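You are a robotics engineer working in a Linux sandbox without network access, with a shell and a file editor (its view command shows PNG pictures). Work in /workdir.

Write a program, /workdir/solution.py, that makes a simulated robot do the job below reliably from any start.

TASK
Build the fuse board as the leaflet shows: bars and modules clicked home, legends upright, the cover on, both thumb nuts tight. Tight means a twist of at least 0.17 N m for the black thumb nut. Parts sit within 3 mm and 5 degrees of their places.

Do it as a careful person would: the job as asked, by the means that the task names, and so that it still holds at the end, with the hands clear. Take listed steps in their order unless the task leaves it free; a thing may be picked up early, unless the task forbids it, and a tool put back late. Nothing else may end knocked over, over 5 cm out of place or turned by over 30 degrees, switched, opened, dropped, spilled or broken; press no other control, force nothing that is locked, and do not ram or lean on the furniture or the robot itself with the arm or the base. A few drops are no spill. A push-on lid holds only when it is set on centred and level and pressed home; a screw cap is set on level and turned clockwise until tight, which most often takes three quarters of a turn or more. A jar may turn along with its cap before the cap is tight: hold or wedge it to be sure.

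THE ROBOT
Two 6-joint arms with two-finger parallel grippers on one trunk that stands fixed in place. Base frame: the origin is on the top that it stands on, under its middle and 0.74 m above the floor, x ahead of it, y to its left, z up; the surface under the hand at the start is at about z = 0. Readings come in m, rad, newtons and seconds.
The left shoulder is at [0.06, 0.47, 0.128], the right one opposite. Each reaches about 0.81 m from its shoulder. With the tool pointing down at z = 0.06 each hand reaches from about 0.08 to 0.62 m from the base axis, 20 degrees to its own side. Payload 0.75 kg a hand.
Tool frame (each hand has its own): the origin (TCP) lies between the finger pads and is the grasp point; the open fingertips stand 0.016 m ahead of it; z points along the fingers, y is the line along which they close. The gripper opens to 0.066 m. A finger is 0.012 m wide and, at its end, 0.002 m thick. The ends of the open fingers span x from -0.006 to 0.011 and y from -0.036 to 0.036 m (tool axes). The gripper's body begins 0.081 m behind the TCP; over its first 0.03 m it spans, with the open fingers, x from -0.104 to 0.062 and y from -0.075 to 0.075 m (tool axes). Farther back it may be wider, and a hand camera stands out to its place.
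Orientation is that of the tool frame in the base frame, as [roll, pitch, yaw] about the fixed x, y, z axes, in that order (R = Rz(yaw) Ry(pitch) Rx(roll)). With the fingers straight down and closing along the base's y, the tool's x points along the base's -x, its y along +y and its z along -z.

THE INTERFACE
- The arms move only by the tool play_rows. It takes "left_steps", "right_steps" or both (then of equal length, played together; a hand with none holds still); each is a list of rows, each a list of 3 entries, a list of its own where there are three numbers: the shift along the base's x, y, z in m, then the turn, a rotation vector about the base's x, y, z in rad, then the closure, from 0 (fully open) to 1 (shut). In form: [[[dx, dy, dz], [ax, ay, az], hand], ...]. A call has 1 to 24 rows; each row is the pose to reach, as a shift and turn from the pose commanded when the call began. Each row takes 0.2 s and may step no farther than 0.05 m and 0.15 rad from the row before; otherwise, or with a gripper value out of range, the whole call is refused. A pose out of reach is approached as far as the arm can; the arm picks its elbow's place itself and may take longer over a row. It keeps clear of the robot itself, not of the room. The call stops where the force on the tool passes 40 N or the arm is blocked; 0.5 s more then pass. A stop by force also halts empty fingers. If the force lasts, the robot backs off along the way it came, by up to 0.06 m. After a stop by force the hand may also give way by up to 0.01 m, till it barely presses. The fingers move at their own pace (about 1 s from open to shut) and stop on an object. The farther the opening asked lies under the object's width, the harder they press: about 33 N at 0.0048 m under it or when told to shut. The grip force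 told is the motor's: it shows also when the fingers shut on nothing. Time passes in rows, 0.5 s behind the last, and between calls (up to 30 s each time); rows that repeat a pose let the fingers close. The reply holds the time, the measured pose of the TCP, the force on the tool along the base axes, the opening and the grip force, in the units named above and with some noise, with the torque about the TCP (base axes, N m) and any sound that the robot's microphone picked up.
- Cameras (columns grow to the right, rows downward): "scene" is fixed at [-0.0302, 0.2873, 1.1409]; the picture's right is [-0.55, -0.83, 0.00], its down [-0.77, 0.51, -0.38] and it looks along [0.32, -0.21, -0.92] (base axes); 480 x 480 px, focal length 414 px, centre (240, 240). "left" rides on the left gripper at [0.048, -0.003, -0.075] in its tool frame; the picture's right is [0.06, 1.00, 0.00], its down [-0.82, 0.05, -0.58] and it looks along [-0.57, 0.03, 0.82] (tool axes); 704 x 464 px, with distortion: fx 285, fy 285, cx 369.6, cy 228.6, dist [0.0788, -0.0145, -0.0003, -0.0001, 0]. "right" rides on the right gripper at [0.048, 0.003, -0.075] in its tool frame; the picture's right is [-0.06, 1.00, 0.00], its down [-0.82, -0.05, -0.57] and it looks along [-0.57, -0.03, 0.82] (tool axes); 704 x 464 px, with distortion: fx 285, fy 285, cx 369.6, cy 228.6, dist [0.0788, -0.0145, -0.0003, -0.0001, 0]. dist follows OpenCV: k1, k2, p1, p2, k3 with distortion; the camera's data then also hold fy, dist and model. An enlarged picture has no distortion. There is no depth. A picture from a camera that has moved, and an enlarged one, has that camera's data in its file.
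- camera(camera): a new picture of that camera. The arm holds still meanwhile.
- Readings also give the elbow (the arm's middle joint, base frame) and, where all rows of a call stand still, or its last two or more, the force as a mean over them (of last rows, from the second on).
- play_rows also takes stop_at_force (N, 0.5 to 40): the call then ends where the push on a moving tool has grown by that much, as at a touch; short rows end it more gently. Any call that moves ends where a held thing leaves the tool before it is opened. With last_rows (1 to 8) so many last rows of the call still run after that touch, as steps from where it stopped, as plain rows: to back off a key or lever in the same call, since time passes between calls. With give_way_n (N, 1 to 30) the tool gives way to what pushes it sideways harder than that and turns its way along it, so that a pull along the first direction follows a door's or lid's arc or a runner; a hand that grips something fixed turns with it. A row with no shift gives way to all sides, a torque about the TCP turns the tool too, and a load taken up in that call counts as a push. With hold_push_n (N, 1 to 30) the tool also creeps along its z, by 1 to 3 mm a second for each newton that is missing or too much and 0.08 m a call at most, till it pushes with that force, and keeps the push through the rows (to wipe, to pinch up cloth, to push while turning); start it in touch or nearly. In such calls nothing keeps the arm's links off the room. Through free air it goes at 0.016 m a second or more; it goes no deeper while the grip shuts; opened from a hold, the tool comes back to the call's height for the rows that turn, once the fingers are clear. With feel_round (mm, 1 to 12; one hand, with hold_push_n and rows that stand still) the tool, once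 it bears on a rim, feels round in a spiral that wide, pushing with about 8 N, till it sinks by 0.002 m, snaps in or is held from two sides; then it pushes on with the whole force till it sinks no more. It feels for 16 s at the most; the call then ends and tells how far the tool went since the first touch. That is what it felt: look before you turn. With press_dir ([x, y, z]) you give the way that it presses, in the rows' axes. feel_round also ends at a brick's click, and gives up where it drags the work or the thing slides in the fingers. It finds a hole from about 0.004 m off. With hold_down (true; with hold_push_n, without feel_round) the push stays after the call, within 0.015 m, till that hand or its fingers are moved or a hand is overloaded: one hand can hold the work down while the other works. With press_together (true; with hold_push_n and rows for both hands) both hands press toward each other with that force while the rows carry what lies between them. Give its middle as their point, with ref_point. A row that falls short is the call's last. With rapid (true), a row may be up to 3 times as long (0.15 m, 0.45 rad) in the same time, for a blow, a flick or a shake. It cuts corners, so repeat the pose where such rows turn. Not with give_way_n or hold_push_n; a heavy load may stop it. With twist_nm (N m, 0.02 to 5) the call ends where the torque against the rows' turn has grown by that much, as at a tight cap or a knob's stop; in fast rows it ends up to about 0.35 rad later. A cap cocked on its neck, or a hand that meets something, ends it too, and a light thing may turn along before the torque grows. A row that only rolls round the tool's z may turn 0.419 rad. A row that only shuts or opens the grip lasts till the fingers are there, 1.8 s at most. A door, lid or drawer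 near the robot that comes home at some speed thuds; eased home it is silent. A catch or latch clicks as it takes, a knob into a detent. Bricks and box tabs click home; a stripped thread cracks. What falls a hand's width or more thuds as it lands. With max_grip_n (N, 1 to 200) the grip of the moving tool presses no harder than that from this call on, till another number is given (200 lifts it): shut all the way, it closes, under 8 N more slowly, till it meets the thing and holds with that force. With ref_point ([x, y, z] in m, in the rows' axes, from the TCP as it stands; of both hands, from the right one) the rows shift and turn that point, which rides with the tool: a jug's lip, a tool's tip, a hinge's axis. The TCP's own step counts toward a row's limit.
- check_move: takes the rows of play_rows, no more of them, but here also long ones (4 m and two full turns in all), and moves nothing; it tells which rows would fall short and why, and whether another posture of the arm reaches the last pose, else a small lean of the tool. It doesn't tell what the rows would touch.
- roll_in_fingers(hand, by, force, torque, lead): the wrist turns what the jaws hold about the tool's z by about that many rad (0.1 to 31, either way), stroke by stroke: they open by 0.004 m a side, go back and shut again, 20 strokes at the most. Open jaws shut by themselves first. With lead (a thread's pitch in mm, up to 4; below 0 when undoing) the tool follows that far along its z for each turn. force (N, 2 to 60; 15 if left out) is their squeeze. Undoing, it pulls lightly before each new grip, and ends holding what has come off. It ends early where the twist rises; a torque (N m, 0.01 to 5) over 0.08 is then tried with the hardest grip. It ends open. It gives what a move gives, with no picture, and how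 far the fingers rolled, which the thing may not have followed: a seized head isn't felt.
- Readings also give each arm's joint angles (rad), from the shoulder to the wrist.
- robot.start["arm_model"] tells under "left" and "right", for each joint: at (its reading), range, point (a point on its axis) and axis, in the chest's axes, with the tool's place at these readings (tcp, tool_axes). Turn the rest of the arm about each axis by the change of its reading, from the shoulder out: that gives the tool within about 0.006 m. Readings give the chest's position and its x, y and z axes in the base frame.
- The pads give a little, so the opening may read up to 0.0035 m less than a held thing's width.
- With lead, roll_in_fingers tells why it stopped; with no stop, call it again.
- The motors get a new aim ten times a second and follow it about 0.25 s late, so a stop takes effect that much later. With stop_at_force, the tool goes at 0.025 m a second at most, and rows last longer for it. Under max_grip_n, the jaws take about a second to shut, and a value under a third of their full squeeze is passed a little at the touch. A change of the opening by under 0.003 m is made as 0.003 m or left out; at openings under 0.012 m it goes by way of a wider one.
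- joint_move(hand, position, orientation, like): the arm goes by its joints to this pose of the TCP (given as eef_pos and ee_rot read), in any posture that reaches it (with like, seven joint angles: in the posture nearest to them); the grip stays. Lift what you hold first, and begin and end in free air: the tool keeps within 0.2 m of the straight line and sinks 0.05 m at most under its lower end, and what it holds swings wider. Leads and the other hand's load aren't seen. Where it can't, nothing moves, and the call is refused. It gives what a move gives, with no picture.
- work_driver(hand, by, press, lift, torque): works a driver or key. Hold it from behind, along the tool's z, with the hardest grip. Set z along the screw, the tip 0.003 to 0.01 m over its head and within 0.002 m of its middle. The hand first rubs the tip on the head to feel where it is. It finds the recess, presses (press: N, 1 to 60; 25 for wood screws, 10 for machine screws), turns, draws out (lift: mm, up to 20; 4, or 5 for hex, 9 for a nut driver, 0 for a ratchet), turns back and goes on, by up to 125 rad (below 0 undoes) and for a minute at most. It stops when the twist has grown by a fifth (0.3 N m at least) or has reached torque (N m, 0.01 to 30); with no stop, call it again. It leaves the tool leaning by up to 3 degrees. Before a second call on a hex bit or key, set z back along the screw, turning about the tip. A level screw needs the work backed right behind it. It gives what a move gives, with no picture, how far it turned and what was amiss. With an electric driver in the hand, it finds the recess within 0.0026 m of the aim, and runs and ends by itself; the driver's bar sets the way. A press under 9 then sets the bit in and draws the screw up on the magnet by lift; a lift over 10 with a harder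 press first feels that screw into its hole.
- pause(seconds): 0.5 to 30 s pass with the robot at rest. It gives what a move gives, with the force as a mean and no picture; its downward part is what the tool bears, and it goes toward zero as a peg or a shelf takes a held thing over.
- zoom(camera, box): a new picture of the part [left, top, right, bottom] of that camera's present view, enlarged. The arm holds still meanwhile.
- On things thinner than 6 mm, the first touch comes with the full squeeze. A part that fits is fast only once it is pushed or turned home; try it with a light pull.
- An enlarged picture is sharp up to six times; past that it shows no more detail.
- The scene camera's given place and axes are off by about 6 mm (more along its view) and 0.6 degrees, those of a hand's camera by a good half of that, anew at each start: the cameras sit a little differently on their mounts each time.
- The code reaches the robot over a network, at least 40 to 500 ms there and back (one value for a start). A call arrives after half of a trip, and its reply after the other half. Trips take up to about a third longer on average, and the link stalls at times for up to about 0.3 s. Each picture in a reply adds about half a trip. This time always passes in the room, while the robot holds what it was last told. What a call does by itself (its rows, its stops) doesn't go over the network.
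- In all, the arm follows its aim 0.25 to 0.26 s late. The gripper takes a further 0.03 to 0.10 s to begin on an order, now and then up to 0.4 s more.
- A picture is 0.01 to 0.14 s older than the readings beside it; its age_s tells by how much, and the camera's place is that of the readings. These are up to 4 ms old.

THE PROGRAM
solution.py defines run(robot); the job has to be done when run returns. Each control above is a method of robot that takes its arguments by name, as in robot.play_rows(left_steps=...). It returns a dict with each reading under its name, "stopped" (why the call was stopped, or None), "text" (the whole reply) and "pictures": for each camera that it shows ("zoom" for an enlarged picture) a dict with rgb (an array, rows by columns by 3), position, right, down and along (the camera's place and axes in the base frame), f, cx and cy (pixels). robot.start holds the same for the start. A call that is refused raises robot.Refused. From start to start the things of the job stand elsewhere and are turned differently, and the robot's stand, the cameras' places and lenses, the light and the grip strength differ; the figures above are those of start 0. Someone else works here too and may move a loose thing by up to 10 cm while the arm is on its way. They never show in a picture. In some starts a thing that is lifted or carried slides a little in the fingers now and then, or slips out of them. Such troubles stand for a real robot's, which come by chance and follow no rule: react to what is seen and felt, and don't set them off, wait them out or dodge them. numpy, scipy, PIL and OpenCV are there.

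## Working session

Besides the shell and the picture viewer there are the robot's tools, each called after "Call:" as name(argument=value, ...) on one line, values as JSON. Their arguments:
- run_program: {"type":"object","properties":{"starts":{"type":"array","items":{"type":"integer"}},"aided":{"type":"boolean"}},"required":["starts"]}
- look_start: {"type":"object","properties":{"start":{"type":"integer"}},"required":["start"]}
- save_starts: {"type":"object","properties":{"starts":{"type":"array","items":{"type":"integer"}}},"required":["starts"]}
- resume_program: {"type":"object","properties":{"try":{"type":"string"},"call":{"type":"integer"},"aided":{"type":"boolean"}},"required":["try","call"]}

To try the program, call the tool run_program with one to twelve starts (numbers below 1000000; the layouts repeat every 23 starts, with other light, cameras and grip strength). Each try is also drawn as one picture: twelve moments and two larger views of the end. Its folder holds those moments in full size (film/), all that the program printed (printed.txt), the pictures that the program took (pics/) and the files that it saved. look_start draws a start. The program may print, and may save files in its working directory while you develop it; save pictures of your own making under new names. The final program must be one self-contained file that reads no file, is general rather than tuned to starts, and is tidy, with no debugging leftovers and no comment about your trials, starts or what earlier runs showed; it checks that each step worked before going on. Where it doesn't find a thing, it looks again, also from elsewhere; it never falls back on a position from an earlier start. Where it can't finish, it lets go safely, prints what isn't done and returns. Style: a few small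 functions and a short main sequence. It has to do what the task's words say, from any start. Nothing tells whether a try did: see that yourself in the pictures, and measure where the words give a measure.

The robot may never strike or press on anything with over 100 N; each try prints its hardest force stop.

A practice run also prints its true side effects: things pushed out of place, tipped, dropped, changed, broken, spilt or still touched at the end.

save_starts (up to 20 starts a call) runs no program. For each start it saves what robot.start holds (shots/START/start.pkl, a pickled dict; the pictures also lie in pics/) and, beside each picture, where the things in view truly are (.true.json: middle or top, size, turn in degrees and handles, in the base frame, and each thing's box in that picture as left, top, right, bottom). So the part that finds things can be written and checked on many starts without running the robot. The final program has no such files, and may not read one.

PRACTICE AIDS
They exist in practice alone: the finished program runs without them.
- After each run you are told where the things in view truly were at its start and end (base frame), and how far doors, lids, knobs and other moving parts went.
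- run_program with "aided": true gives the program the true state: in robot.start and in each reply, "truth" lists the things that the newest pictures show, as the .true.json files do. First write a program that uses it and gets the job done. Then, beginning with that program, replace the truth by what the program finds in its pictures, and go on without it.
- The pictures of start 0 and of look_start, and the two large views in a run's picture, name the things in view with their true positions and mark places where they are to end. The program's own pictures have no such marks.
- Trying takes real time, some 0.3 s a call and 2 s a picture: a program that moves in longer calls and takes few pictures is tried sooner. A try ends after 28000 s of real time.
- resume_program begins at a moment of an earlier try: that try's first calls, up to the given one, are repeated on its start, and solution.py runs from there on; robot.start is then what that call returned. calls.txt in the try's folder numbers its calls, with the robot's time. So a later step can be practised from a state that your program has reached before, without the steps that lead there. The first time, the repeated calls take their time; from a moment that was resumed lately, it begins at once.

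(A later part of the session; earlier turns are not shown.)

```bash
cd /workdir; cat src/j_work.py
```

```text
# ---------------------------------------------------------------- handling

def reach(bench, arm, T):
    travel(bench, arm, arm.joints(T))


def approach(arm, T):
    arm.move(arm.line(T, .007))
    if apart(T, arm.tool())[0] > 2 * MM:
        arm.move(arm.line(T))
    LOG("at grasp", gap(T, arm.tool()) / U)


def close_on(pick, part):
    arm, grasp = pick.arm, pick.grasp
    approach(arm, part.T @ grasp.G)
    arm.open_to(0)
    LOG("width", arm.opening / MM, grasp.width / MM)
    if not -.005 < arm.opening - grasp.width < .003:
        let_go(arm, pick.opening)
        raise Setback(f"the fingers missed the {part.kind.name}")
    arm.held, arm.grip = part, grasp.G


def let_go(arm, opening, back=.03):
    """Opens the hand where it is and draws it back along the fingers."""
    arm.relax()
    if arm.held:
        arm.held.T, arm.held = arm.tool() @ inv(arm.grip), None
    arm.open_to(opening)
    arm.withdraw(-back * arm.tool()[:3, 2])


def pick_up(planner, pick):
    bench, part, arm = planner.bench, planner.part, pick.arm
    LOG("pick", part.kind.name, arm.side, lean(part.T @ pick.grasp.G) / DEG, apply(pick.grasp.G, PAD) / MM, pick.grasp.G[:3, 2], pick.opening)
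    park(bench, bench.other(arm))
    reach(bench, arm, hovers(part.T @ pick.grasp.G, pick.opening)[0])
    see_part(bench, arm, part)
    opening = planner.opening(arm, pick.grasp, part.T) or planner.opening(arm, pick.grasp, part.T, 1.5 * MM)
    if not opening:
        raise Setback(f"the hand has no room at the {part.kind.name}")
    arm.open_to(opening)
    arm.move(arm.line(hovers(part.T @ pick.grasp.G, opening)[1]))
    see_part(bench, arm, part)
    close_on(pick, part)
    arm.withdraw(.03 * Z)


def set_down(bench, arm, T):
    """Leaves the held part on the bench at pose T."""
    part, opening = arm.held, arm.opening + .014
    LOG("set down", T[:3, 3] / MM, lean(T @ arm.grip) / DEG)
    reach(bench, arm, shifted(T, .03 * Z) @ arm.grip)
    see_load(bench, arm)
    arm.move(arm.line(shifted(T, .005 * Z) @ arm.grip))
    arm.follow(arm.line(shifted(T, -.003 * Z) @ arm.grip, .002))
    LOG("down", gap(T @ arm.grip, arm.tool()) / U)
    let_go(arm, opening)
    part.T = T


def hand_over(bench, give, take, T):
    """Passes the held part to the other hand at pose T."""
    part = give.arm.held
    LOG("hand over", T[:3, 3] / MM, apply(take.grasp.G, PAD) / MM, take.grasp.G[:3, 2])
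    reach(bench, give.arm, T @ give.arm.grip)
    see_load(bench, give.arm)
    reach(bench, take.arm, part.T @ take.grasp.G @ pose(-.07 * Z))
    take.arm.open_to(take.opening)
    see_part(bench, take.arm, part)
    take.arm.move(take.arm.line(part.T @ take.grasp.G @ pose(-.03 * Z)))
    see_part(bench, take.arm, part)
    close_on(take, part)
    let_go(give.arm, give.opening, .07)
    park(bench, give.arm)


def shove(planner):
    """Pushes a part with the shut fingertips to where there is more room."""
    bench, part, plan = planner.bench, planner.part, planner.next_shove()
    if plan is None:
        lose(bench, part)
        raise Setback(f"the {part.kind.name} can be neither taken nor shoved")
    arm, T, way = plan
    LOG("shove", part.kind.name, arm.side, way / MM, lean(T) / DEG)
    park(bench, bench.other(arm))
    reach(bench, arm, hovers(T, 0)[0])
    before = apply(part.T, part.kind.shape.middle)
    see_part(bench, arm, part)
    T = shifted(T, (apply(part.T, part.kind.shape.middle) - before) * [1, 1, 0])
    arm.open_to(0)
    arm.move(arm.line(hovers(T, 0)[1]) + [arm.joints(T)])
    arm.follow(arm.line(shifted(T, way + 3 * MM * normalised(way)), .004))
    let_go(arm, 0)
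    part.T = shifted(part.T, way)
    lose(bench, part)


def move_aside(planner, suits):
    """Puts a part where it suits better, or else shoves it."""
    move = planner.by_the_bench(planner.part.T, planner.kind.rests, suits)
    if move is None:
        return shove(planner)
    pick_up(planner, move.pick)
    set_down(planner.bench, move.pick.arm, move.goal)


def fetch(bench, kind, seat):
    """Gets a part into a hand that can seat it, turning it on the bench or between the hands if need be.

    Gives the arm and the pose that the part is to take.
    """
    for _ in range(8):
        part = locate(bench, kind, seat)
        planner = Planner(bench, part, seat)
        if not planner.seat_is_free():
            other = min(bench.loose(part) or [part], key=lambda p: clearance([(p.kind.shape, p.T)], [(kind.shape, seat)], .3))
            move_aside(Planner(bench, other, other.T), lambda T: apart(T, seat)[0] > .1)
            continue
        move = planner.next_move()
        if move is None:
            shove(planner) if part.sure else lose(bench, part)
            continue
        pick_up(planner, move.pick)
        if move.handover:
            hand_over(bench, move.pick, *move.handover)
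            return move.handover[0].arm, move.goal
        if move.seats:
            return move.pick.arm, move.goal
        set_down(bench, move.pick.arm, move.goal)
    raise Setback(f"the {kind.name} cannot be got into a grip that seats it")


def miss(arm, target):
    """How far the held part's corners are from the target at most, along and across it, and how high it is."""
    shape, T = arm.held.kind.shape, inv(target) @ arm.tool() @ inv(arm.grip)
    corners = block(*np.c_[shape.low, shape.high].ravel()[:4], 0, 0)
    return np.r_[abs(apply(T, corners) - corners)[:, :2].max(0), T[2, 3]]


def bring(bench, arm, target):
    """Takes the held part to a little over its seat, measuring on the way how it lies in the hand."""
    part = arm.held
    reach(bench, arm, over(bench, part.kind, target, CRUISE - target[2, 3]) @ arm.grip)
    see_load(bench, arm)
    if not Planner(bench, part, target).clear_way(arm, Grasp(arm.grip, arm.opening + MM), target, 2.5 * MM):
        raise Setback(f"the {part.kind.name} lies badly in the hand")
    arm.move(arm.line(over(bench, part.kind, target, part.kind.entry + .012) @ arm.grip))
    see_load(bench, arm)


def rub(arm, T):
    """Slides the held part round and round pose T, ever wider, and rocks it about the vertical."""
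    twist = .6 * MM / arm.held.kind.shape.radius
    arm.follow([arm.joints(moved(T, np.r_[r * MM * np.cos(4 * r), r * MM * np.sin(4 * r), 0, 0, 0, r * twist * np.sin(1.6 * r)]) @ arm.grip)
                for r in [*np.linspace(1, 5, 20), 0]])


def line_up(bench, arm, target, look_first):
    """Takes the held part to just over the mouth of its seat."""
    above = over(bench, arm.held.kind, target, arm.held.kind.entry + .004)
    arm.move(arm.line(above @ arm.grip))
    if look_first:
        see_load(bench, arm)
        arm.move(arm.line(above @ arm.grip))
    LOG("above", gap(above @ arm.grip, arm.tool()) / U)


def release(arm, target):
    arm.held.T, arm.held = target, None
    let_go(arm, release_opening(arm.opening + .002))


def see_offset(bench, arm, part, target):
    """How far aside of its seat, and how high over it, the part is seen to lie."""
    see_part(bench, arm, part)
    off = apply(part.T, part.kind.shape.middle) - apply(target, part.kind.shape.middle)
    LOG("left", off / MM)
    return np.linalg.norm(off[:2]), off[2]


def click_in(bench, arm, target):
    """Lowers the held part till it stands well on its seat, and pushes it ever harder till it is heard to click."""
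    part, home = arm.held, over(bench, arm.held.kind, target, 0)
    arm.clicked, hardest, pushed = False, [37, 40, 44, 48], False
    for attempt in range(16):
        line_up(bench, arm, target, pushed or attempt % 4 == 3)
        arm.follow(arm.line(shifted(home, -.002 * Z) @ arm.grip, .0025))
        LOG("peck", miss(arm, home) / MM, gap(home, arm.tool() @ inv(arm.grip)) / U, arm.force)
        along, across, high = miss(arm, home)
        pushed = high < .002 or max(along, across) < part.kind.play
        for newtons in (16, 24, 31, hardest.pop(0)) if pushed else ():
            if not arm.clicked:
                arm.push(home @ arm.grip, newtons)
                LOG("pushed", newtons, gap(target, arm.tool() @ inv(arm.grip)) / U, arm.clicked)
        if not pushed:
            arm.relax()
        if arm.clicked:
            part.seated = True
            return release(arm, target)
        if not hardest:
            break
    raise Setback(f"the {part.kind.name} does not click home")


def slip_in(bench, arm, target, depth):
    """Lowers the held part by this much into the mouth of its seat, feeling about while it comes down on the rim."""
    kind = arm.held.kind
    mouth, below = (shifted(target, (kind.entry - down) * Z) for down in (0, max(depth, .007)))
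    for attempt in range(8):
        line_up(bench, arm, target, attempt > 0)
        arm.follow(arm.line(below @ arm.grip, .0025))
        LOG("peck", miss(arm, mouth) / MM, gap(mouth, arm.tool() @ inv(arm.grip)) / U, arm.force)
        if miss(arm, mouth)[2] > -.6 * depth:
            rub(arm, shifted(mouth, -.007 * Z))
            arm.follow(arm.line(below @ arm.grip, .0025))
            LOG("rubbed", miss(arm, mouth) / MM, arm.force)
        if miss(arm, mouth)[2] < -.6 * depth * (1 - attempt / 12):
            return
    raise Setback(f"the {kind.name} does not go into its seat")


def slide_home(bench, arm, target):
    """Slides the held part down till it lies on its seat, and checks that by sight."""
    part = arm.held
    slip_in(bench, arm, target, .012)
    arm.follow(arm.line(target @ arm.grip, .003))
    for newtons in (10, 20):
        arm.push(target @ arm.grip, newtons)
        LOG("pushed", newtons, gap(target, arm.tool() @ inv(arm.grip)) / U)
        if miss(arm, target)[2] < 1.5 * MM:
            break
    release(arm, target)
    aside, high = see_offset(bench, arm, part, target)
    if aside > .005 or high > .003:
        raise Setback(f"the {part.kind.name} is not home")
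    part.T, part.seated = target, True


def set_on_stud(bench, arm, target):
    slip_in(bench, arm, target, .0045)
    release(arm, shifted(target, .005 * Z))


def tighten(bench, nut, seat):
    """Turns a nut on its stud clockwise till it is tight and seen to lie on the cover."""
    arm, tight = nearest_arm(bench, seat[:3, 3]), False
    grips = [pose(.02 * Z, rot(Z * yaw * DEG) @ rot(X * np.pi)) for yaw in range(0, 360, 30)]
    grip = min(grips, key=lambda grip: strain(arm, shifted(grip, seat[:3, 3])))
    for _ in range(8):
        reach(bench, arm, shifted(grip, nut.T[:3, 3] + .03 * Z))
        arm.open_to(.04)
        aside, high = see_offset(bench, arm, nut, seat)
        if aside > .007:
            raise Setback("the thumb nut is not on its stud")
        if tight and high < .0025:
            nut.T, nut.seated = seat, True
            return
        approach(arm, shifted(grip, nut.T[:3, 3]))
        arm.closure = .4
        tight = "twist" in str(arm.call("roll_in_fingers", hand=arm.side, by=31, force=20, torque=.3, lead=1.0)["stopped"])
        LOG("rolled", (arm.tool()[:3, 3] - seat[:3, 3]) / MM, lean(arm.tool()) / DEG, arm.opening)
        let_go(arm, .04)
    raise Setback("the thumb nut does not get tight")


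def mount(bench, kind, seat):
    """Gets a part of this kind home in this seat."""
    def parts_there():
        return [part for part in bench.parts if part.kind is kind and (abs(part.T - seat)[:3, 3] < [.005, .005, .009]).all()]

    if not any(part.seated or kind is NUT_KIND for part in parts_there()):
        arm, target = fetch(bench, kind, seat)
        bring(bench, arm, target)
        (click_in if kind.play else set_on_stud if kind is NUT_KIND else slide_home)(bench, arm, target)
    if kind is NUT_KIND:
        tighten(bench, parts_there()[0], seat)


def free_hand(bench, arm):
    """Puts down what the hand holds, or notes where it fell."""
    arm.relax()
    part = arm.held
    if part and arm.opening < .002:
        part.T, arm.held = arm.tool() @ inv(arm.grip), None
        lose(bench, part)
        arm.open_to(.03)
    elif part and bench.other(arm).held is part:
        let_go(arm, arm.opening + .01, .07)
    elif part:
        arm.withdraw(max(0, CRUISE - lowest(load(arm, arm.tool()))) * Z)
        park(bench, bench.other(arm))
        shape = part.kind.shape
        for R in UPRIGHT + sorted(ON_X + ON_Y + UPSIDE_DOWN, key=lambda R: abs(R[2]) @ (shape.high - shape.low)):
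            for T in Planner(bench, part, part.T).resting_places(arm, Grasp(arm.grip, arm.opening), [R]):
                return set_down(bench, arm, T)
        raise Setback(f"no place to put the {part.kind.name} down")


def persist(bench, job, *arguments, tries=10):
    """Does a job, and after a setback frees the hands and starts it anew."""
    for attempt in range(tries):
        try:
            for arm in bench.arms if attempt else ():
                free_hand(bench, arm)
            return job(bench, *arguments)
        except Setback as setback:
            LOG("SETBACK", setback)
            if attempt == tries - 1:
                raise


def stage_nuts(bench):
    """Moves the nuts that the finished board would keep the hands from."""
    board, nuts = copy.copy(bench), sorted((part for part in bench.loose() if part.kind is NUT_KIND), key=lambda part: -part.T[1, 3])
    board.parts = [Part(kind, bench.box @ seat) for kind in KINDS[:-1] for seat in kind.seats] + nuts
    for nut, seat in zip(nuts, NUT_KIND.seats):
        later = Planner(board, nut, bench.box @ seat)
        if not later.directly(nut.T):
            move_aside(Planner(bench, nut, later.seat), later.directly)
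```

```bash
cd /workdir; cat src/a_head.py src/b_shape.py src/c_models.py
```

```text
"""Builds the fuse board: grommets, bars, busbar, modules, cover and thumb nuts.

Every thing has a model of convex pieces whose edges are fitted to the pictures. The box is the
yardstick: the arms and the cameras are calibrated against it, and each part is steered by sight.
"""
import copy
import itertools
from collections import namedtuple
from contextlib import suppress
from functools import lru_cache
from operator import itemgetter

import cv2
import numpy as np
from scipy.ndimage import gaussian_filter1d
from scipy.spatial import ConvexHull
from scipy.spatial.transform import Rotation

MM, DEG = 1e-3, np.pi / 180
X, Y, Z = np.eye(3)
first = itemgetter(0)


# ---------------------------------------------------------------- poses

def rot(vector):
    return cv2.Rodrigues(np.asarray(vector, float))[0]


def normalised(vectors):
    return vectors / np.linalg.norm(vectors, axis=-1, keepdims=True)


def turn_of(T):
    return Rotation.from_matrix(T[..., :3, :3]).as_rotvec()


def pose(p=(0, 0, 0), R=np.eye(3)):
    T = np.eye(4)
    T[:3, :3], T[:3, 3] = R, p
    return T


def inv(T):
    return pose(-T[:3, :3].T @ T[:3, 3], T[:3, :3].T)


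def apply(T, points):
    return points @ T[:3, :3].T + T[:3, 3]


def moved(T, step):
    """T shifted by step[:3] and turned about its own origin by step[3:], both in the outer axes."""
    return pose(T[:3, 3] + step[:3], rot(step[3:]) @ T[:3, :3])


def shifted(T, shift):
    return pose(T[:3, 3] + shift, T[:3, :3])


def gap(A, B):
    """The step that moves pose A to pose B."""
    return np.r_[B[:3, 3] - A[:3, 3], turn_of(B[:3, :3] @ A[:3, :3].T)]


def apart(A, B):
    """Distance and angle between two poses."""
    return np.linalg.norm(gap(A, B).reshape(2, 3), axis=1)


def spread(shift_mm, turn_deg, axes=np.eye(3)):
    """Covariance of a pose from its standard deviations along and about the given axes."""
    A = np.kron(np.eye(2), axes[:3, :3]) * np.r_[np.ones(3) * shift_mm * MM, np.ones(3) * turn_deg * DEG]
    return A @ A.T


# ---------------------------------------------------------------- models

# Colours as logarithms against the box's white: brightness, red over blue, green over both.
TO_TINT = np.array([[1, 1, 1], [3, 0, -3], [-2, 4, -2]]).T / 3
COLOURS = dict(white=(.03, 0, 0), mat=(-.84, -.12, .12), wood=(-.24, .32, .06), black=(-1.26, -.04, -.02),
               shell=(-.3, -.03, .01), blue=(-.72, -1.03, -.09), green=(-.85, -.2, .88), red=(-.65, 1.08, -.63),
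               yellow=(-.5, 1.36, .67), purple=(-.68, -.29, -.68), orange=(-.75, 1.13, .02), copper=(-1.1, 1, -.05),
               brass=(-.72, .58, .18), tin=(-.5, .13, .03), grey=(-.42, -.05, 0), hole=(-1.9, -.04, 0), screw=(-.97, -.02, 0),
               steel=(-.54, -.04, 0), paper=(-.2, .07, 0), unknown=(0, 0, 0))
PAINT, TINTS = {name: k for k, name in enumerate(COLOURS)}, np.array(list(COLOURS.values()))


class Shape:
    """Convex pieces, given as (corners in mm, colour), with points along their edges.

    An edge between faces whose normals agree better than crease shows only as a silhouette.
    """

    def __init__(self, pieces, step=3, crease=.85):
        self.crease = crease
        self.corners = [np.asarray(c, float) * MM for c, _ in pieces]
        self.paint = np.array([PAINT[colour] for _, colour in pieces])
        planes, edges = [], []
        for k, corners in enumerate(self.corners):
            hull = ConvexHull(corners)
            eq = hull.equations
            planes.append(eq[np.unique(eq.round(5) + 0., axis=0, return_index=True)[1]])
            for (i, m), j in np.ndenumerate(hull.neighbors):
                if j > i and eq[i, :3] @ eq[j, :3] < .9999:
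                    ia, ib = np.delete(hull.simplices[i], m)
                    a, b = corners[ia], corners[ib]
                    n = max(1, round(np.linalg.norm(b - a) / step / MM))
                    edges += [[*(a + (b - a) * t), *(b - a) / n, *eq[i, :3], *eq[j, :3], k, ia, ib, t]
                              for t in (np.arange(n) + .5) / n]
        self.planes, self.first = np.vstack(planes), np.cumsum([0] + [len(p) for p in planes[:-1]])
        edges = np.array(edges)
        P, n1, n2 = edges[:, :3], edges[:, 6:9], edges[:, 9:12]
        a, b, c = (self.paint_at(P + n * .1 * MM) for n in (2 * n1 - n2, 2 * n2 - n1, n1 + n2))
        flush = (c < 0) & (np.maximum(a, b) == self.paint[edges[:, 12].astype(int)])
        self.edges = edges[~flush & (np.minimum(a, b) < 0)]
        every = np.vstack(self.corners)
        self.frame = np.vstack([every, self.edges[:, :3]])
        self.low, self.high = every.min(0), every.max(0)
        self.middle, self.radius = (self.low + self.high) / 2, np.linalg.norm(self.high - self.low) / 2

    def outside(self, points):
        """How far the points lie outside each piece."""
        return np.maximum.reduceat(points @ self.planes[:, :3].T + self.planes[:, 3], self.first, axis=1)

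    def paint_at(self, points):
        d = self.outside(points)
        return np.where(d.min(1) < 0, self.paint[d.argmin(1)], -1)

    def cast(self, origin, rays):
        """Distance along each ray to the shape, and the paint that it meets."""
        if len(rays) > 2000:
            return map(np.concatenate, zip(*(self.cast(origin, some) for some in np.array_split(rays, len(rays) // 1000))))
        slope = (self.planes[:, :3] @ rays.T).astype(np.float32) + np.float32(1e-12)
        t = -(self.planes[:, :3] @ origin + self.planes[:, 3]).astype(np.float32)[:, None] / slope
        enter = np.maximum.reduceat(np.where(slope < 0, t, 0), self.first)
        enter[enter >= np.minimum.reduceat(np.where(slope > 0, t, np.inf), self.first)] = np.inf
        return enter.min(0), self.paint[enter.argmin(0)]


@lru_cache(None)
def surface(shape, count):
    """About so many points spread evenly over the shape: place, normal and paint; and the area of each."""
    hulls = [ConvexHull(corners) for corners in shape.corners]
    faces = np.vstack([hull.points[hull.simplices] for hull in hulls])
    normals = np.vstack([hull.equations[:, :3] for hull in hulls])
    paints = np.repeat(shape.paint, [len(hull.simplices) for hull in hulls])
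    areas = np.cumsum(np.linalg.norm(np.cross(faces[:, 1] - faces[:, 0], faces[:, 2] - faces[:, 0]), axis=1) / 2)
    k = np.arange(count) + .5
    face = np.searchsorted(areas, k * areas[-1] / count)
    s, t = np.sqrt(k * .7549 % 1), k * .5698 % 1
    P = np.einsum("kc,kcx->kx", np.c_[1 - s, s * (1 - t), s * t], faces[face])
    bare = np.all([shape.paint_at(P + normals[face] * out * MM) < 0 for out in (.1, 5)], axis=0)
    return P[bare], normals[face][bare], paints[face][bare], areas[-1] / count


def block(x0, x1, y0, y1, z0, z1):
    return np.array(list(itertools.product((x0, x1), (y0, y1), (z0, z1))), float)


def disc(x, y, radius, z0, z1, sides=12):
    turns = np.arange(sides) * 2 * np.pi / sides
    return np.array([[x + radius * np.cos(a), y + radius * np.sin(a), z] for a in turns for z in (z0, z1)])


def loft(*sections):
    """The corners of a piece with the given level sections, each as x0, x1, y0, y1, z."""
    return np.array([[x, y, z] for x0, x1, y0, y1, z in sections for x in (x0, x1) for y in (y0, y1)], float)


def mirrored(axis, *pieces):
    return [(corners * (1 - flip * axis), colour) for corners, colour in pieces for flip in (0, 2)]


def socket(x, colour):
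    walls = mirrored(Y, (loft((-41.5, 41.5, 7.5, 10.5, 4), (-41.5, 41.5, 7.5, 10.5, 7.5), (-41.5, 41.5, 9, 10.5, 9)), colour))
    walls += mirrored(X, (loft((38.5, 41.5, -10.5, 10.5, 4), (38.5, 41.5, -10.5, 10.5, 7.5), (40, 41.5, -10.5, 10.5, 9)), colour))
    return [(corners + [x, 61, 0], colour) for corners, _ in walls]


def box_shape():
    jaws = mirrored(Y, (loft((80, 90.6, 3.6, 6.6, 4), (80, 90.6, 3.6, 6.6, 14.5), (80, 90.6, 5.1, 6.6, 16)), "black"))
    clip = jaws + [(loft((90.6, 94.6, -6.6, 6.6, 4), (90.6, 94.6, -6.6, 6.6, 14.5), (92.1, 94.6, -6.6, 6.6, 16)), "black")]
    half = [(block(132, 135, -92, 92, 4, 30), "white"), (block(43.1, 76.9, 92, 95, 8, 30), "white"),
            (block(103.1, 135, 92, 95, 8, 30), "white"), (disc(112, -70, 5, 4, 61.5), "white"),
            (disc(112, -70, 3, 61.5, 75), "steel"), *((corners - 52 * Y, colour) for corners, colour in clip),
            (loft((108.5, 118, -16, 16, 16), (108.5, 118, -16, 16, 27), (111, 118, -16, 16, 29)), "black"),
            *mirrored(Y, (block(112.6, 146.5, 95.9, 106.5, 0, 7), "wood"), (block(135.9, 146.5, 72.6, 95.9, 0, 7), "wood"))]
    return Shape([(block(-135, 135, -95, 95, 0, 4), "white"), (block(-135, 135, -95, -92, 4, 30), "white"),
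                  (block(-135, 135, 92, 95, 4, 8), "white"), (block(-16.9, 16.9, 92, 95, 8, 30), "white"),
                  (block(-119.6, 119.6, -11.5, 11.5, 4, 14), "steel"),
                  *mirrored(Y, (block(-119.6, 119.6, 11.5, 17.5, 15, 16), "steel")),
                  *mirrored(X, *half), *socket(-58, "blue"), *socket(58, "green")])


def module_shape(colour, ways):
    w, lever = 9 * ways - .25, 9 * ways - 2.6
    pieces = [(loft((1 - w, w - 1, -40, 40, 5), (-w, w, -41, 41, 6), (-w, w, -41, 41, 49)), "shell"),
              (block(-w, w, -22.5, 22.5, 49, 67), colour),
              *mirrored(Y, (loft((1.5 - w, w - 1.5, 19.5, 41, 0), (-w, w, 18, 41, 1.5), (-w, w, 18, 41, 5)), "shell"))]
    if colour != "grey":
        pieces += [(block(-lever, lever, -14, -7, 67, 75.5), "shell" if colour == "black" else "black")]
        pieces += [(disc(x, y, 3.5, 49, 49.2, 8), "screw") for x in ((0,), (-9, 9))[ways - 1] for y in (-32, 32)]
    return Shape(pieces)


def bar_shape(colour):
    return Shape([(loft((-37, 37, -6, 6, 0), (-38, 38, -7, 7, 1), (-38, 38, -7, 7, 16)), colour),
                  (block(-34.3, 34.3, -4.3, 4.3, 16, 24), "brass"),
                  *((disc(x, 0, 2.8, 24, 24.6, 8), "tin") for x in np.arange(-3.5, 4) * 7.8)])


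@lru_cache(None)
def fingers(opening, grow):
    """Both fingers in the tool frame, this many mm apart and larger by a margin that grows away from the tips."""
    def piece(more, *sections):
        return loft(*((x0 - more, x1 + more, y0, y1 + more, z) for x0, x1, y0, y1, z in sections)) + opening / 2 * Y
    return Shape(mirrored(Y, (piece(grow, (-1, 9.3, 0, 1.3, 16 + grow / 2), (-9.7, 15, 2, 15.4, -14)), "black"),
                          (piece(2 * grow, (-9.7, 15, 2, 15.4, -14), (-22, 21, 4, 27, -40)), "black"),
                          (piece(3 * grow, (-24, 26, 4, 27, -40), (-28, 30, 5, 30, -54), (-22, 22, 5, 30, -80)), "black")))


FINGERTIPS = Shape([(corners / MM, "black") for corners in fingers(66, 0).corners[:2]], 1, crease=-1)
PALM = Shape([(corners, "black") for corners in (block(-28, 28, -83, 83, -114, -72), block(-49, 40, -28, 28, -146, -74),
                                                 block(20, 70, -19, 19, -104, -64), block(-112, -45, -32, 32, -150, -86),
                                                 block(-45, 45, -45, 45, -237, -135))], 10)
ARM_LINKS = Shape([(block(-35, 95, -45, 45, 0, 335), "black")], 25), Shape([(block(0, 330, -40, 40, -35, 35), "black")], 25)
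BOX = box_shape()
MAT = Shape([(block(-450, 450, -120, 210, -9, -.3), "wood"), (block(-444, 444, -114, 204, -.3, 0), "mat")], 10)
TABLE = Shape([(block(-900, 700, -400, 500, -30, -9), "wood")], 500)
LEAFLET = Shape([(loft((-212, 212, 220, 400, -9), (-212, 212, 358, 364, 256)), "paper")], 500)
TRUNK = Shape([(disc(0, 0, 52, 0, 70), "black"), (disc(0, 0, 30, 0, 900), "black"),
               *mirrored(Y, (disc(60, 470, 125, 0, 30), "black"), (disc(60, 470, 65, 0, 170), "black"))], 500)
GROMMET = Shape([*mirrored(Y, (loft((-17, 17, 3, 6, 0), (-17, 17, 2, 6, 2), (-17, 17, 2, 6, 25)), "black")),
                 (block(-12.5, 12.5, -2, 2, 4, 24.5), "hole"), (block(-12.5, 12.5, -2, 2, 24.5, 25), "black")], 2)
BUSBAR = Shape([(block(-90, 90, -3, 3, 0, 24), "orange"),
                *((block(x - 2.8, x + 2.8, 3, 22, 0, 1.5), "copper") for x in range(-72, 73, 18))])
COVER = Shape([*mirrored(Y, (block(-135, 135, 92, 95, 0, 32), "white"), (block(-135, 135, 23, 95, 32, 35), "white"),
                         (block(-112, 112, 23, 26, 35, 47.5), "white")),
               *mirrored(X, (block(132, 135, -92, 92, 0, 32), "white"), (block(109, 135, -23, 23, 32, 35), "white"),
                         (block(109, 112, -23, 23, 35, 47.5), "white"), (disc(112, -70, 4.2, 35, 35.2), "hole"))])
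NUT = Shape([(disc(0, 0, 12.6, 4, 16), "black"), (disc(0, 0, 8, 0, 4), "black"), (disc(0, 0, 3.3, 16, 16.2), "hole")], 2)


UPRIGHT, ON_X, ON_Y, UPSIDE_DOWN = ([rot(axis * a * DEG) for a in angles] for axis, angles in
                                    ((X, [0]), (Y, [90, -90]), (X, [90, -90]), (X, [180])))


class Kind:
    """A kind of part; lengths are given in mm.

    key: its telling colour; rests: the ways it likes to lie; seats: its places in the box;
    pinches: the axis, width and points of each way to hold it; entry: how far over its seat it first touches;
    play: how far aside it may be there if it is to click home; folds: how often it looks the same in a full turn.
    """

    def __init__(self, name, shape, key, rests, seats=(), pinches=(), entry=0, play=0, folds=1):
        self.name, self.shape, self.key, self.rests, self.pinches = name, shape, PAINT[key], rests, pinches
        self.seats = [pose(np.array(seat) * MM) for seat in seats]
        self.entry, self.play, self.folds, self.on_rail = entry * MM, play * MM, folds, shape.high[2] > .06


def lattice(xs, ys, zs):
    return list(itertools.product(xs, ys, zs))


def module(name, ways, *places):
    colour, aside = name.split()[0].replace("white", "shell"), (0, -3.5 * ways, 3.5 * ways)
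    pinches = [(Y, 45, lattice(aside, [0], [57.5, 60, 62.5])), (X, 18 * ways - .5, [(0, 0, 55), *lattice([0], [-28, 0, 28], [35])])]
    return Kind(name, module_shape(colour, ways), colour, UPRIGHT + ON_X, [(x, 0, 11) for x in places], pinches,
                entry=5, play=1.3, folds=1 + (colour == "grey"))


def bar(name, place):
    colour, along = name.split()[0], (0, -12, 12, -28, 28)
    return Kind(name, bar_shape(colour), colour, UPRIGHT + ON_Y[:1], [(place, 61, 4)],
                [(Y, 14, lattice(along, [0], [13, 15])), (Z, 24, lattice(along, [-4, -2, 2, 4], [12]))], entry=5, play=1.8, folds=2)


BOX_KIND = Kind("box", BOX, "white", UPRIGHT)
COVER_KIND = Kind("cover", COVER, "white", UPRIGHT, [(0, 0, 30)], [(Y, 52, lattice([0, -15, 15], [0], [42.5]))], entry=16)
NUT_KIND = Kind("thumb nut", NUT, "black", UPRIGHT, [(-112, -70, 65), (112, -70, 65)],
                [(rot(Z * a * DEG) @ X, 25, [(0, 0, 10)]) for a in range(0, 180, 30)], entry=10, folds=12)
KINDS = [Kind("grommet", GROMMET, "black", UPRIGHT + ON_Y[:1], [(x, 93.5, 4) for x in (-90, -30, 30, 90)],
              [(Y, 12, lattice([0], [0], [15, 12.5, 19])), (X, 34, lattice([0], [0, -2.5, 2.5, -4.5, 4.5], [12.5, 17]))],
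              entry=26, folds=2),
         bar("blue neutral bar", -58), bar("green earth bar", 58),
         Kind("busbar", BUSBAR, "orange", UPRIGHT + ON_Y, [(0, -52, 4)],
              [(Y, 6, lattice([0, -20, 20], [0], [14])), (Z, 24, lattice([-9, 9, -27, 27, -45, 45], [-3, 0, 4.5], [12]))], entry=12),
         module("red main switch", 2, -90), module("white trip switch", 2, -54), module("black breaker", 1, -27),
         module("purple breaker", 1, -9, 9), module("yellow breaker", 1, 27), module("blue breaker", 1, 45, 63),
         module("green breaker", 1, 81), module("grey blank", 1, 99), COVER_KIND, NUT_KIND]
```

```bash
cd /workdir; cat src/d_vision.py src/e_arm.py
```

```text
# ---------------------------------------------------------------- vision

class View:
    """A picture without distortion, with the pose T of its camera."""

    def __init__(self, picture):
        rgb, self.f = picture["rgb"], picture["f"]
        self.centre = np.array([picture["cx"], picture["cy"]]) - .5
        self.free = np.ones(rgb.shape[:2], np.uint8)
        self.free[:2] = self.free[-2:] = self.free[:, :2] = self.free[:, -2:] = 0
        self.rgb, self.image = rgb, cv2.GaussianBlur(rgb.astype(np.float32), (0, 0), .7) + 14
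        axes = np.array([picture["right"], picture["down"], picture["along"]]).T
        self.T = pose(picture["position"], Rotation.from_matrix(axes).as_matrix())

    def pixels(self, in_camera):
        return in_camera[..., :2] / np.maximum(in_camera[..., 2:], 1e-3) * self.f + self.centre

    def project(self, points):
        return self.pixels(apply(inv(self.T), points))

    def rays(self, uv):
        rays = np.c_[(uv - self.centre) / self.f, np.ones(len(uv))] @ self.T[:3, :3].T
        return rays / np.linalg.norm(rays, axis=1, keepdims=True)

    def sees(self, uv):
        u, v = np.clip(uv.round(), 0, np.array(self.free.shape[::-1]) - 1).astype(int).T
        return self.free[v, u].T > 0

    def colours(self, uv):
        uv = uv.astype(np.float32)
        return cv2.remap(self.image, uv[..., 0], uv[..., 1], cv2.INTER_LINEAR, borderMode=cv2.BORDER_REPLICATE)

    def hide(self, hulls):
        """Masks the convex hulls of these sets of points, given in the camera's frame."""
        for points in hulls:
            ahead, behind = points[points[:, 2] > 3 * MM], points[points[:, 2] <= 3 * MM]
            cuts = [a + (b - a) * (a[2] - 3 * MM) / (a[2] - b[2]) for a in ahead for b in behind]
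            if len(ahead):
                corners = self.pixels(np.vstack([ahead, *cuts])).clip(-3e4, 3e4)
                cv2.fillConvexPoly(self.free, cv2.convexHull(corners.astype(np.int32)), 0)


def cast(origin, rays, things):
    """Distance, paint and index of what each ray meets first among things, a list of (shape, pose)."""
    far, paint, index = np.full(len(rays), np.inf), np.full(len(rays), PAINT["unknown"]), np.full(len(rays), -1)
    for k, (shape, T) in enumerate(things):
        to = apply(T, shape.middle) - origin
        near = np.flatnonzero(to @ to - np.maximum(rays @ to, 0) ** 2 < shape.radius ** 2)
        if len(near):
            t, p = shape.cast(apply(inv(T), origin), rays[near] @ T[:3, :3])
            ahead = t < far[near]
            far[near[ahead]], paint[near[ahead]], index[near[ahead]] = t[ahead], p[ahead], k
    return far, paint, index


def outline(view, things, others, most=700):
    """The edge points of things that the view shows: place, pixel, normal, length and the expected contrast."""
    eye, rows = view.T[:3, 3], []
    for shape, T in things:
        P, t, n1, n2 = apply(T, shape.edges[:, :3]), *(shape.edges[:, k:k + 3] @ T[:3, :3].T for k in (3, 6, 9))
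        front1, front2 = ((P - eye) * n1).sum(1) < 0, ((P - eye) * n2).sum(1) < 0
        shown = np.where((n1 * n2).sum(1) > shape.crease, front1 != front2, front1 | front2)
        shown &= ((P - eye) @ view.T[:3, 2] > .02) & view.sees(view.project(P))
        rows.append(np.c_[P, t, np.arange(len(P))][shown])
    rows = np.vstack(rows)
    stride = max(1, len(rows) / most)
    P, t, ids = np.split(rows[np.arange(0, len(rows) - .5, stride).astype(int)], [3, 6], axis=1)
    uv = view.project(P)
    along = view.project(P + t / 2) - view.project(P - t / 2)
    length = np.linalg.norm(along, axis=1) + 1e-9
    normal = along[:, ::-1] * [-1, 1] / length[:, None]
    far, paint, _ = cast(eye, view.rays(np.vstack([uv, uv - 1.5 * normal, uv + 1.5 * normal])), things + others)
    keep = far[:len(P)] > np.linalg.norm(P - eye, axis=1) - .6 * MM
    _, before, after = paint.reshape(3, -1)
    contrast = TINTS[after] - TINTS[before]
    contrast[np.maximum(before, after) >= PAINT["steel"]] = 0
    return [a[keep] for a in (P, uv, normal, length, contrast, length * stride, ids[:, 0].astype(int))]


def edge_peaks(view, uv, normal, length, contrast, reach):
    """Strength and offset of the fitting edges met along each normal, in cells of half a pixel."""
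    offsets = np.arange(-2 * reach - 2, 2 * reach + 3) / 2
    along = normal[:, ::-1] * [1, -1] * np.minimum(length, 12)[:, None]
    line = uv[:, None] + normal[:, None] * offsets[:, None]
    profile = sum(view.colours(line + a * along[:, None]) for a in (-.33, 0, .33))
    level = gaussian_filter1d(profile, 8, axis=1)[:, 1:-1]
    change = (profile[:, 2:] - profile[:, :-2]) / level @ TO_TINT
    size, expected = np.linalg.norm(change, axis=2), np.linalg.norm(contrast, axis=1, keepdims=True)
    agree = np.einsum("nkc,nc->nk", change, contrast) / (size * expected + 1e-9)
    sure = np.clip(expected / .2 - 1, 0, 1)
    strength = size ** 2 / (size ** 2 + (.035 + .05 * expected) ** 2) * (sure * agree.clip(0) ** 3 + (1 - sure) * .5)
    rise = np.linalg.norm(profile[:, 2:] - profile[:, :-2], axis=2)
    a, b, c = rise[:, :-2], rise[:, 1:-1], rise[:, 2:]
    peaks = strength[:, 1:-1] * ((b >= a) & (b > c)) * view.sees(line[:, 2:-2])
    return peaks, offsets[2:-2] + np.clip((a - c) / np.minimum(a - 2 * b + c, -1e-6), -1, 1) / 4, .5 + sure[:, 0] / 2


def gather(views, things, others, pivot, cov):
    """Edge evidence for things in all views, and how each edge point moves as the things move about the pivot."""
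    found = [(view, *outline(view, things, others)) for view in views]
    found = [f for f in found if len(f[1])]
    if not found:
        return None
    J = []
    for view, P, uv, normal, *_ in found:
        C = apply(inv(view.T), P)
        g = np.c_[normal, -(normal * C[:, :2]).sum(1) / C[:, 2]] * view.f / C[:, 2:] @ view.T[:3, :3].T
        J.append(np.c_[g, np.cross(P - pivot, g)])
    J = np.vstack(J)
    scatter = np.percentile(np.sqrt(((J @ cov) * J).sum(1)), 80)
    reach = int(np.clip(2.5 * scatter + 4, 4, 60))
    peaks, offsets, trust = map(np.concatenate, zip(*(edge_peaks(f[0], *f[2:6], reach) for f in found)))
    weight = np.concatenate([np.minimum(f[6], 20) for f in found]) * trust / 20
    return J, peaks, offsets, weight, scatter


def best_step(J, peaks, offsets, weight, scatter, doubt, mean, cov):
    """The step that lays the edge points on the picture's edges: many guesses, sharpened and thinned out in turn."""
    prior, rows, middle = np.linalg.inv(cov), np.arange(len(J)), peaks.shape[1] // 2
    guesses = np.random.default_rng(0).normal(size=(int(min(40 * scatter ** 2, 3000)), 6)) @ np.linalg.cholesky(doubt).T
    steps, pairs = np.vstack([np.zeros(6), guesses]), (J[:, :, None] * J[:, None]).reshape(-1, 36)
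    for blur, keep in ((4, 100), (2.5, 40), (1.5, 16), (.9, 6), (.6, 3)):
        if blur > max(scatter, .9):
            continue
        near, pull = (gaussian_filter1d(a, 2 * blur, axis=1, mode="constant") * 5 * blur for a in (peaks, peaks * offsets))
        near[:, 0] = near[:, -1] = 0
        for k in range(6):
            cells = np.clip(np.rint(2 * steps @ J.T) + middle, 0, 2 * middle).astype(int)
            support = near[rows, cells]
            w = weight * support / (support + .3)
            score = np.log1p(support / .3) @ weight - ((steps - mean) @ prior * (steps - mean)).sum(1) / 2
            order = np.argsort(-score)[:keep]
            steps, cells, support, w, score = (a[order] for a in (steps, cells, support, w, score))
            information = (w @ pairs).reshape(-1, 6, 6) / (.6 * blur) ** 2 + prior
            if k < 5:
                aim = (w * pull[rows, cells] / (support + 1e-6)) @ J / (.6 * blur) ** 2 + prior @ mean
                steps = np.linalg.solve(information, aim[..., None])[..., 0]
    return steps[0], np.linalg.inv(information[0]), w[0].sum() / weight.sum()


def fit(views, things, others, T, cov, rounds=3):
    """Moves frame T, and the things with it, onto the views' edges. Gives its pose, covariance and the share matched."""
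    now, doubt, share = T, cov, 0
    for k in range(rounds):
        doubt = 4 * doubt + cov / 30 ** k if k else cov
        evidence = gather(views, [(s, now @ inv(T) @ P) for s, P in things], others, now[:3, 3], doubt)
        if evidence is None:
            return T, cov, 0
        step, doubt, share = best_step(*evidence, doubt, gap(now, T), cov)
        now = moved(now, step)
    return now, doubt, share


# ---------------------------------------------------------------- arms

UPPER_ARM, FOREARM, HAND, REACH = np.array([.05955, 0, .3]), .3, .1997, .59
LOWEST, HIGHEST = np.array([-2, -1.7, .15, -2.95, .3, -2.98]), np.array([2, 1.17, 3, 2.95, 2.12, 2.98])
STIFFNESS = np.array([300, 300, 300, 100, 100, 100])
ENCODER_STEP = 1.53e-3
ARM_ERRORS = np.r_[[.035] * 6, .002, .002, [2 * MM] * 3, [.5 * DEG] * 3, .03, .03, .004, .06, [.6 * MM] * 3, [.15 * DEG] * 3]


class Setback(Exception):
    """Something did not go as planned; the step can be tried anew."""


def links(q):
    """Poses of the upper arm, the forearm and the tool, from the shoulder."""
    upper = rot(Z * q[0]) @ rot(Y * q[1])
    fore = upper @ rot(Y * (q[2] - np.pi / 2))
    tool = fore @ rot(X * q[3]) @ rot(Y * q[4]) @ rot(X * q[5]) @ rot(Y * np.pi / 2)
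    elbow = upper @ UPPER_ARM
    return pose(R=upper), pose(elbow, fore), pose(elbow + FOREARM * fore[:, 0] + HAND * tool[:, 2], tool)


def joints_for(T):
    """Joint angles for a tool pose given from the shoulder, and how far out the wrist is."""
    wrist, upper = T[:3, 3] - HAND * T[:3, 2], np.linalg.norm(UPPER_ARM)
    out, span = np.hypot(*wrist[:2]), np.linalg.norm(wrist)
    swing = np.arctan2(wrist[1], wrist[0])
    rise = np.arctan2(wrist[2], out) + np.arccos(min(1, (upper ** 2 + span ** 2 - FOREARM ** 2) / (2 * upper * span)))
    lift = np.arctan2(UPPER_ARM[2], UPPER_ARM[0]) - rise
    dip = np.arctan2(upper * np.sin(rise) - wrist[2], out - upper * np.cos(rise))
    W = (rot(Z * swing) @ rot(Y * dip)).T @ T[:3, :3] @ rot(-Y * np.pi / 2)
    return np.array([swing, lift, dip - lift + np.pi / 2, np.arctan2(W[1, 0], -W[2, 0]),
                     np.arccos(np.clip(W[0, 0], -1, 1)), np.arctan2(W[0, 1], W[0, 2])]), span


def slope(function, x):
    """How the pose function(x) moves with each entry of x."""
    return np.array([gap(function(x), function(x + d)) for d in 1e-4 * np.eye(len(x))]).T / 1e-4


def weight_torque(q):
    """The torques that carry the arm's own weight."""
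    dip = q[1] + q[2] - np.pi / 2
    s4, c4, s5, c5 = np.sin(q[3]), np.cos(q[3]), np.sin(q[4]), np.cos(q[4])
    elbow = -3.9 * np.cos(dip) - .7 * (np.cos(dip) * c5 - np.sin(dip) * c4 * s5)
    shoulder = elbow - 22.3 * (rot(Y * q[1]) @ UPPER_ARM)[0]
    return np.array([0, shoulder, elbow, .7 * np.cos(dip) * s4 * s5, .7 * (np.sin(dip) * s5 - np.cos(dip) * c4 * c5), 0])


def lead(q, way):
    """By how much the command must lie ahead of joints that move this way, against sag and friction."""
    load = weight_torque(q)
    friction = np.array([1.75, .9 + 1.47 * abs(load[1]), 5.2, 2.1, 2.25, 2.7])
    return (load * [0, 2.2, 2.45, 20, 20, 0] + [0, -1.6, 2, 0, 0, 0] + way * friction) * 1e-3


class Arm:
    """One arm: its readings, its commands and what is known of its errors."""

    def __init__(self, robot, side):
        self.robot, self.side = robot, side
        self.signs = np.array([-1, 1, 1, -1, 1, -1]) if side == "left" else np.ones(6)
        self.shoulder = pose([.06, .47 if side == "left" else -.47, .128])
        self.read(robot.start)
        self.eye = View(robot.start["pictures"][side])
        self.aim, self.synced, self.way, self.bias = self.q, False, np.ones(6, int), np.zeros((3, 6))
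        self.closure, self.held, self.grip, self.clicked = 0., None, None, False
        self.given_mount = inv(self.told(self.q)) @ self.eye.T
        self.forget()

    def forget(self):
        self.error, self.doubt = np.zeros(len(ARM_ERRORS)), np.diag(ARM_ERRORS ** 2)
        self.mount, self.mount_doubt, self.last_seen = self.given_mount, spread(3, .01), self.tool()

    def read(self, reply):
        self.q = np.delete(reply[self.side + "_joint angles"], 2) * self.signs
        self.opening, self.force = reply[self.side + "_grip_width"], np.array(reply[self.side + "_contact_force"])
        self.reply = reply

    def told(self, q):
        return self.shoulder @ links(q)[2]

    def frames(self, q, error):
        """True poses of the base and of the tool on its flange, and the true joints' offsets."""
        in_hand = error[8:14] + error[18:]
        base = pose(error[14:17], rot(Z * error[17]))
        return base, pose(in_hand[:3], rot(in_hand[3:])), error[:6] + np.r_[0, error[6:8], 0, 0, 0] * weight_torque(q)

    def tool(self, q=None, error=None):
        """Where the tool truly is at these joint readings."""
        q = self.q if q is None else q
        base, in_hand, offsets = self.frames(q, self.error if error is None else error)
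        return base @ self.told(q + offsets) @ in_hand

    def solve(self, T, margin=0):
        """The joint readings that put the tool at T, or None where they come within the margin of their limits."""
        base, in_hand, _ = self.frames(self.q, self.error)
        q, span = joints_for(inv(base @ self.shoulder) @ T @ inv(in_hand))
        q = q - self.frames(q, self.error)[2]
        return q if span < REACH - margin / 8 and (q > LOWEST + margin).all() and (q < HIGHEST - margin).all() else None

    def expect(self):
        """Doubt in the tool's pose; what was learnt at the last look fades with the way gone since."""
        fade = np.ones(len(self.error))
        fade[18:] = .7 * np.exp(-apart(self.last_seen, self.tool()) @ [10, 3])
        self.error, self.last_seen = self.error * fade, self.tool()
        self.doubt = self.doubt * np.outer(fade, fade) + np.diag((1 - fade ** 2) * ARM_ERRORS ** 2)
        J = slope(lambda error: self.tool(error=error), self.error)
        return J @ self.doubt @ J.T

    def learn(self, T, doubt):
        """Takes in that the tool was seen to be at T."""
        for _ in range(2):
            J = slope(lambda error: self.tool(error=error), self.error)
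            expected = J @ self.doubt @ J.T
            gain = self.doubt @ J.T @ np.linalg.inv(expected)
            self.error = self.error + gain @ gap(self.tool(), T)
        self.doubt = self.doubt + gain @ (doubt - expected) @ gain.T

    def call(self, control, **arguments):
        try:
            self.read(getattr(self.robot, control)(**arguments))
        except self.robot.Refused as refusal:
            raise Setback(f"refused: {refusal}")
        CALL(self, control, arguments)
        self.clicked |= "snap" in str(self.reply.get("heard"))
        self.synced &= control == "play_rows" and not self.reply["stopped"]
        return self.reply

    def sync(self):
        """Gives the arm a known command again."""
        if not self.synced:
            self.aim = self.q + lead(self.q, 0)
            T = self.told(self.aim)
            self.call("joint_move", hand=self.side, position=T[:3, 3].tolist(),
                      orientation=Rotation.from_matrix(T[:3, :3]).as_euler("xyz").tolist())
            self.synced = True

    def play(self, aims):
        """Commands these joint angles, one a row; longer steps are split."""
        self.sync()
        path = []
        for a, b in zip([self.aim, *aims], aims):
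            n = int(max(apart(self.told(a), self.told(b)) / [.046, .138])) + 1
            path += [a + (b - a) * (k + 1) / n for k in range(n)]
        for some in np.array_split(path, -(-len(path) // 21)):
            steps = [gap(self.told(self.aim), self.told(q)) for q in some]
            self.aim = some[-1]
            self.call("play_rows", **{self.side + "_steps": [[s[:3].tolist(), s[3:].tolist(), self.closure] for s in steps]})
            if self.reply["stopped"]:
                raise Setback(f"the {self.side} arm was stopped: {self.reply['stopped']}")

    def follow(self, path):
        """Goes through these joint readings, leading each joint by its sag and friction. Tells which joints moved."""
        self.sync()
        aims, last, used = [self.aim], self.q, np.zeros(6, bool)
        for q in path:
            moving = abs(q - last) > .6 * ENCODER_STEP
            self.way = np.where(moving, np.sign(q - last), self.way).astype(int)
            aims.append(np.where(moving, q + lead(q, self.way) + self.bias[self.way, range(6)], aims[-1]))
            last, used = np.where(moving, q, last), used | moving
        self.play(aims[1:])
        return used

    def move(self, path):
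        """Follows a path through free air, and learns the joints' friction from where they come to rest."""
        used = self.follow(path)
        cells, lag = (self.way[used], np.flatnonzero(used)), self.aim - self.q - lead(self.q, self.way)
        self.bias[cells] += .35 * (lag[used] - self.bias[cells]).clip(-.01, .01)

    def line(self, T, step=.01):
        """Joint readings along the straight way to the tool pose T."""
        here = self.tool()
        n = int(max(apart(here, T) / [step, 5 * step])) + 1
        return [self.joints(moved(here, gap(here, T) * (k + 1) / n)) for k in range(n)]

    def withdraw(self, shift):
        """Moves by this shift, or by as much of it as is in reach."""
        here, n = self.tool(), int(np.linalg.norm(shift) / .008) + 1
        path = [self.solve(shifted(here, shift * (k + 1) / n), -.05) for k in range(n)]
        self.follow([self.q, *itertools.takewhile(lambda q: q is not None, path)])

    def joints(self, T):
        q = self.solve(T)
        if q is None:
            raise Setback(f"the {self.side} arm does not reach there")
        return q

    def push(self, T, newtons):
        """Presses down toward the tool pose T with about this force and no pull sideways, and eases off."""
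        q = self.joints(T)
        full = q + lead(q, self.way) - slope(self.told, q)[2] * newtons / STIFFNESS
        with suppress(Setback):
            self.play([self.aim + (full - self.aim) * min(k / 6, 1) for k in range(1, 10)])
        LOG("force", self.force)
        self.relax()

    def relax(self):
        self.play([self.q + lead(self.q, 0)])

    def open_to(self, opening):
        self.sync()
        self.closure = float(np.clip(1 - opening / .066, 0, 1))
        self.play([self.aim])
```

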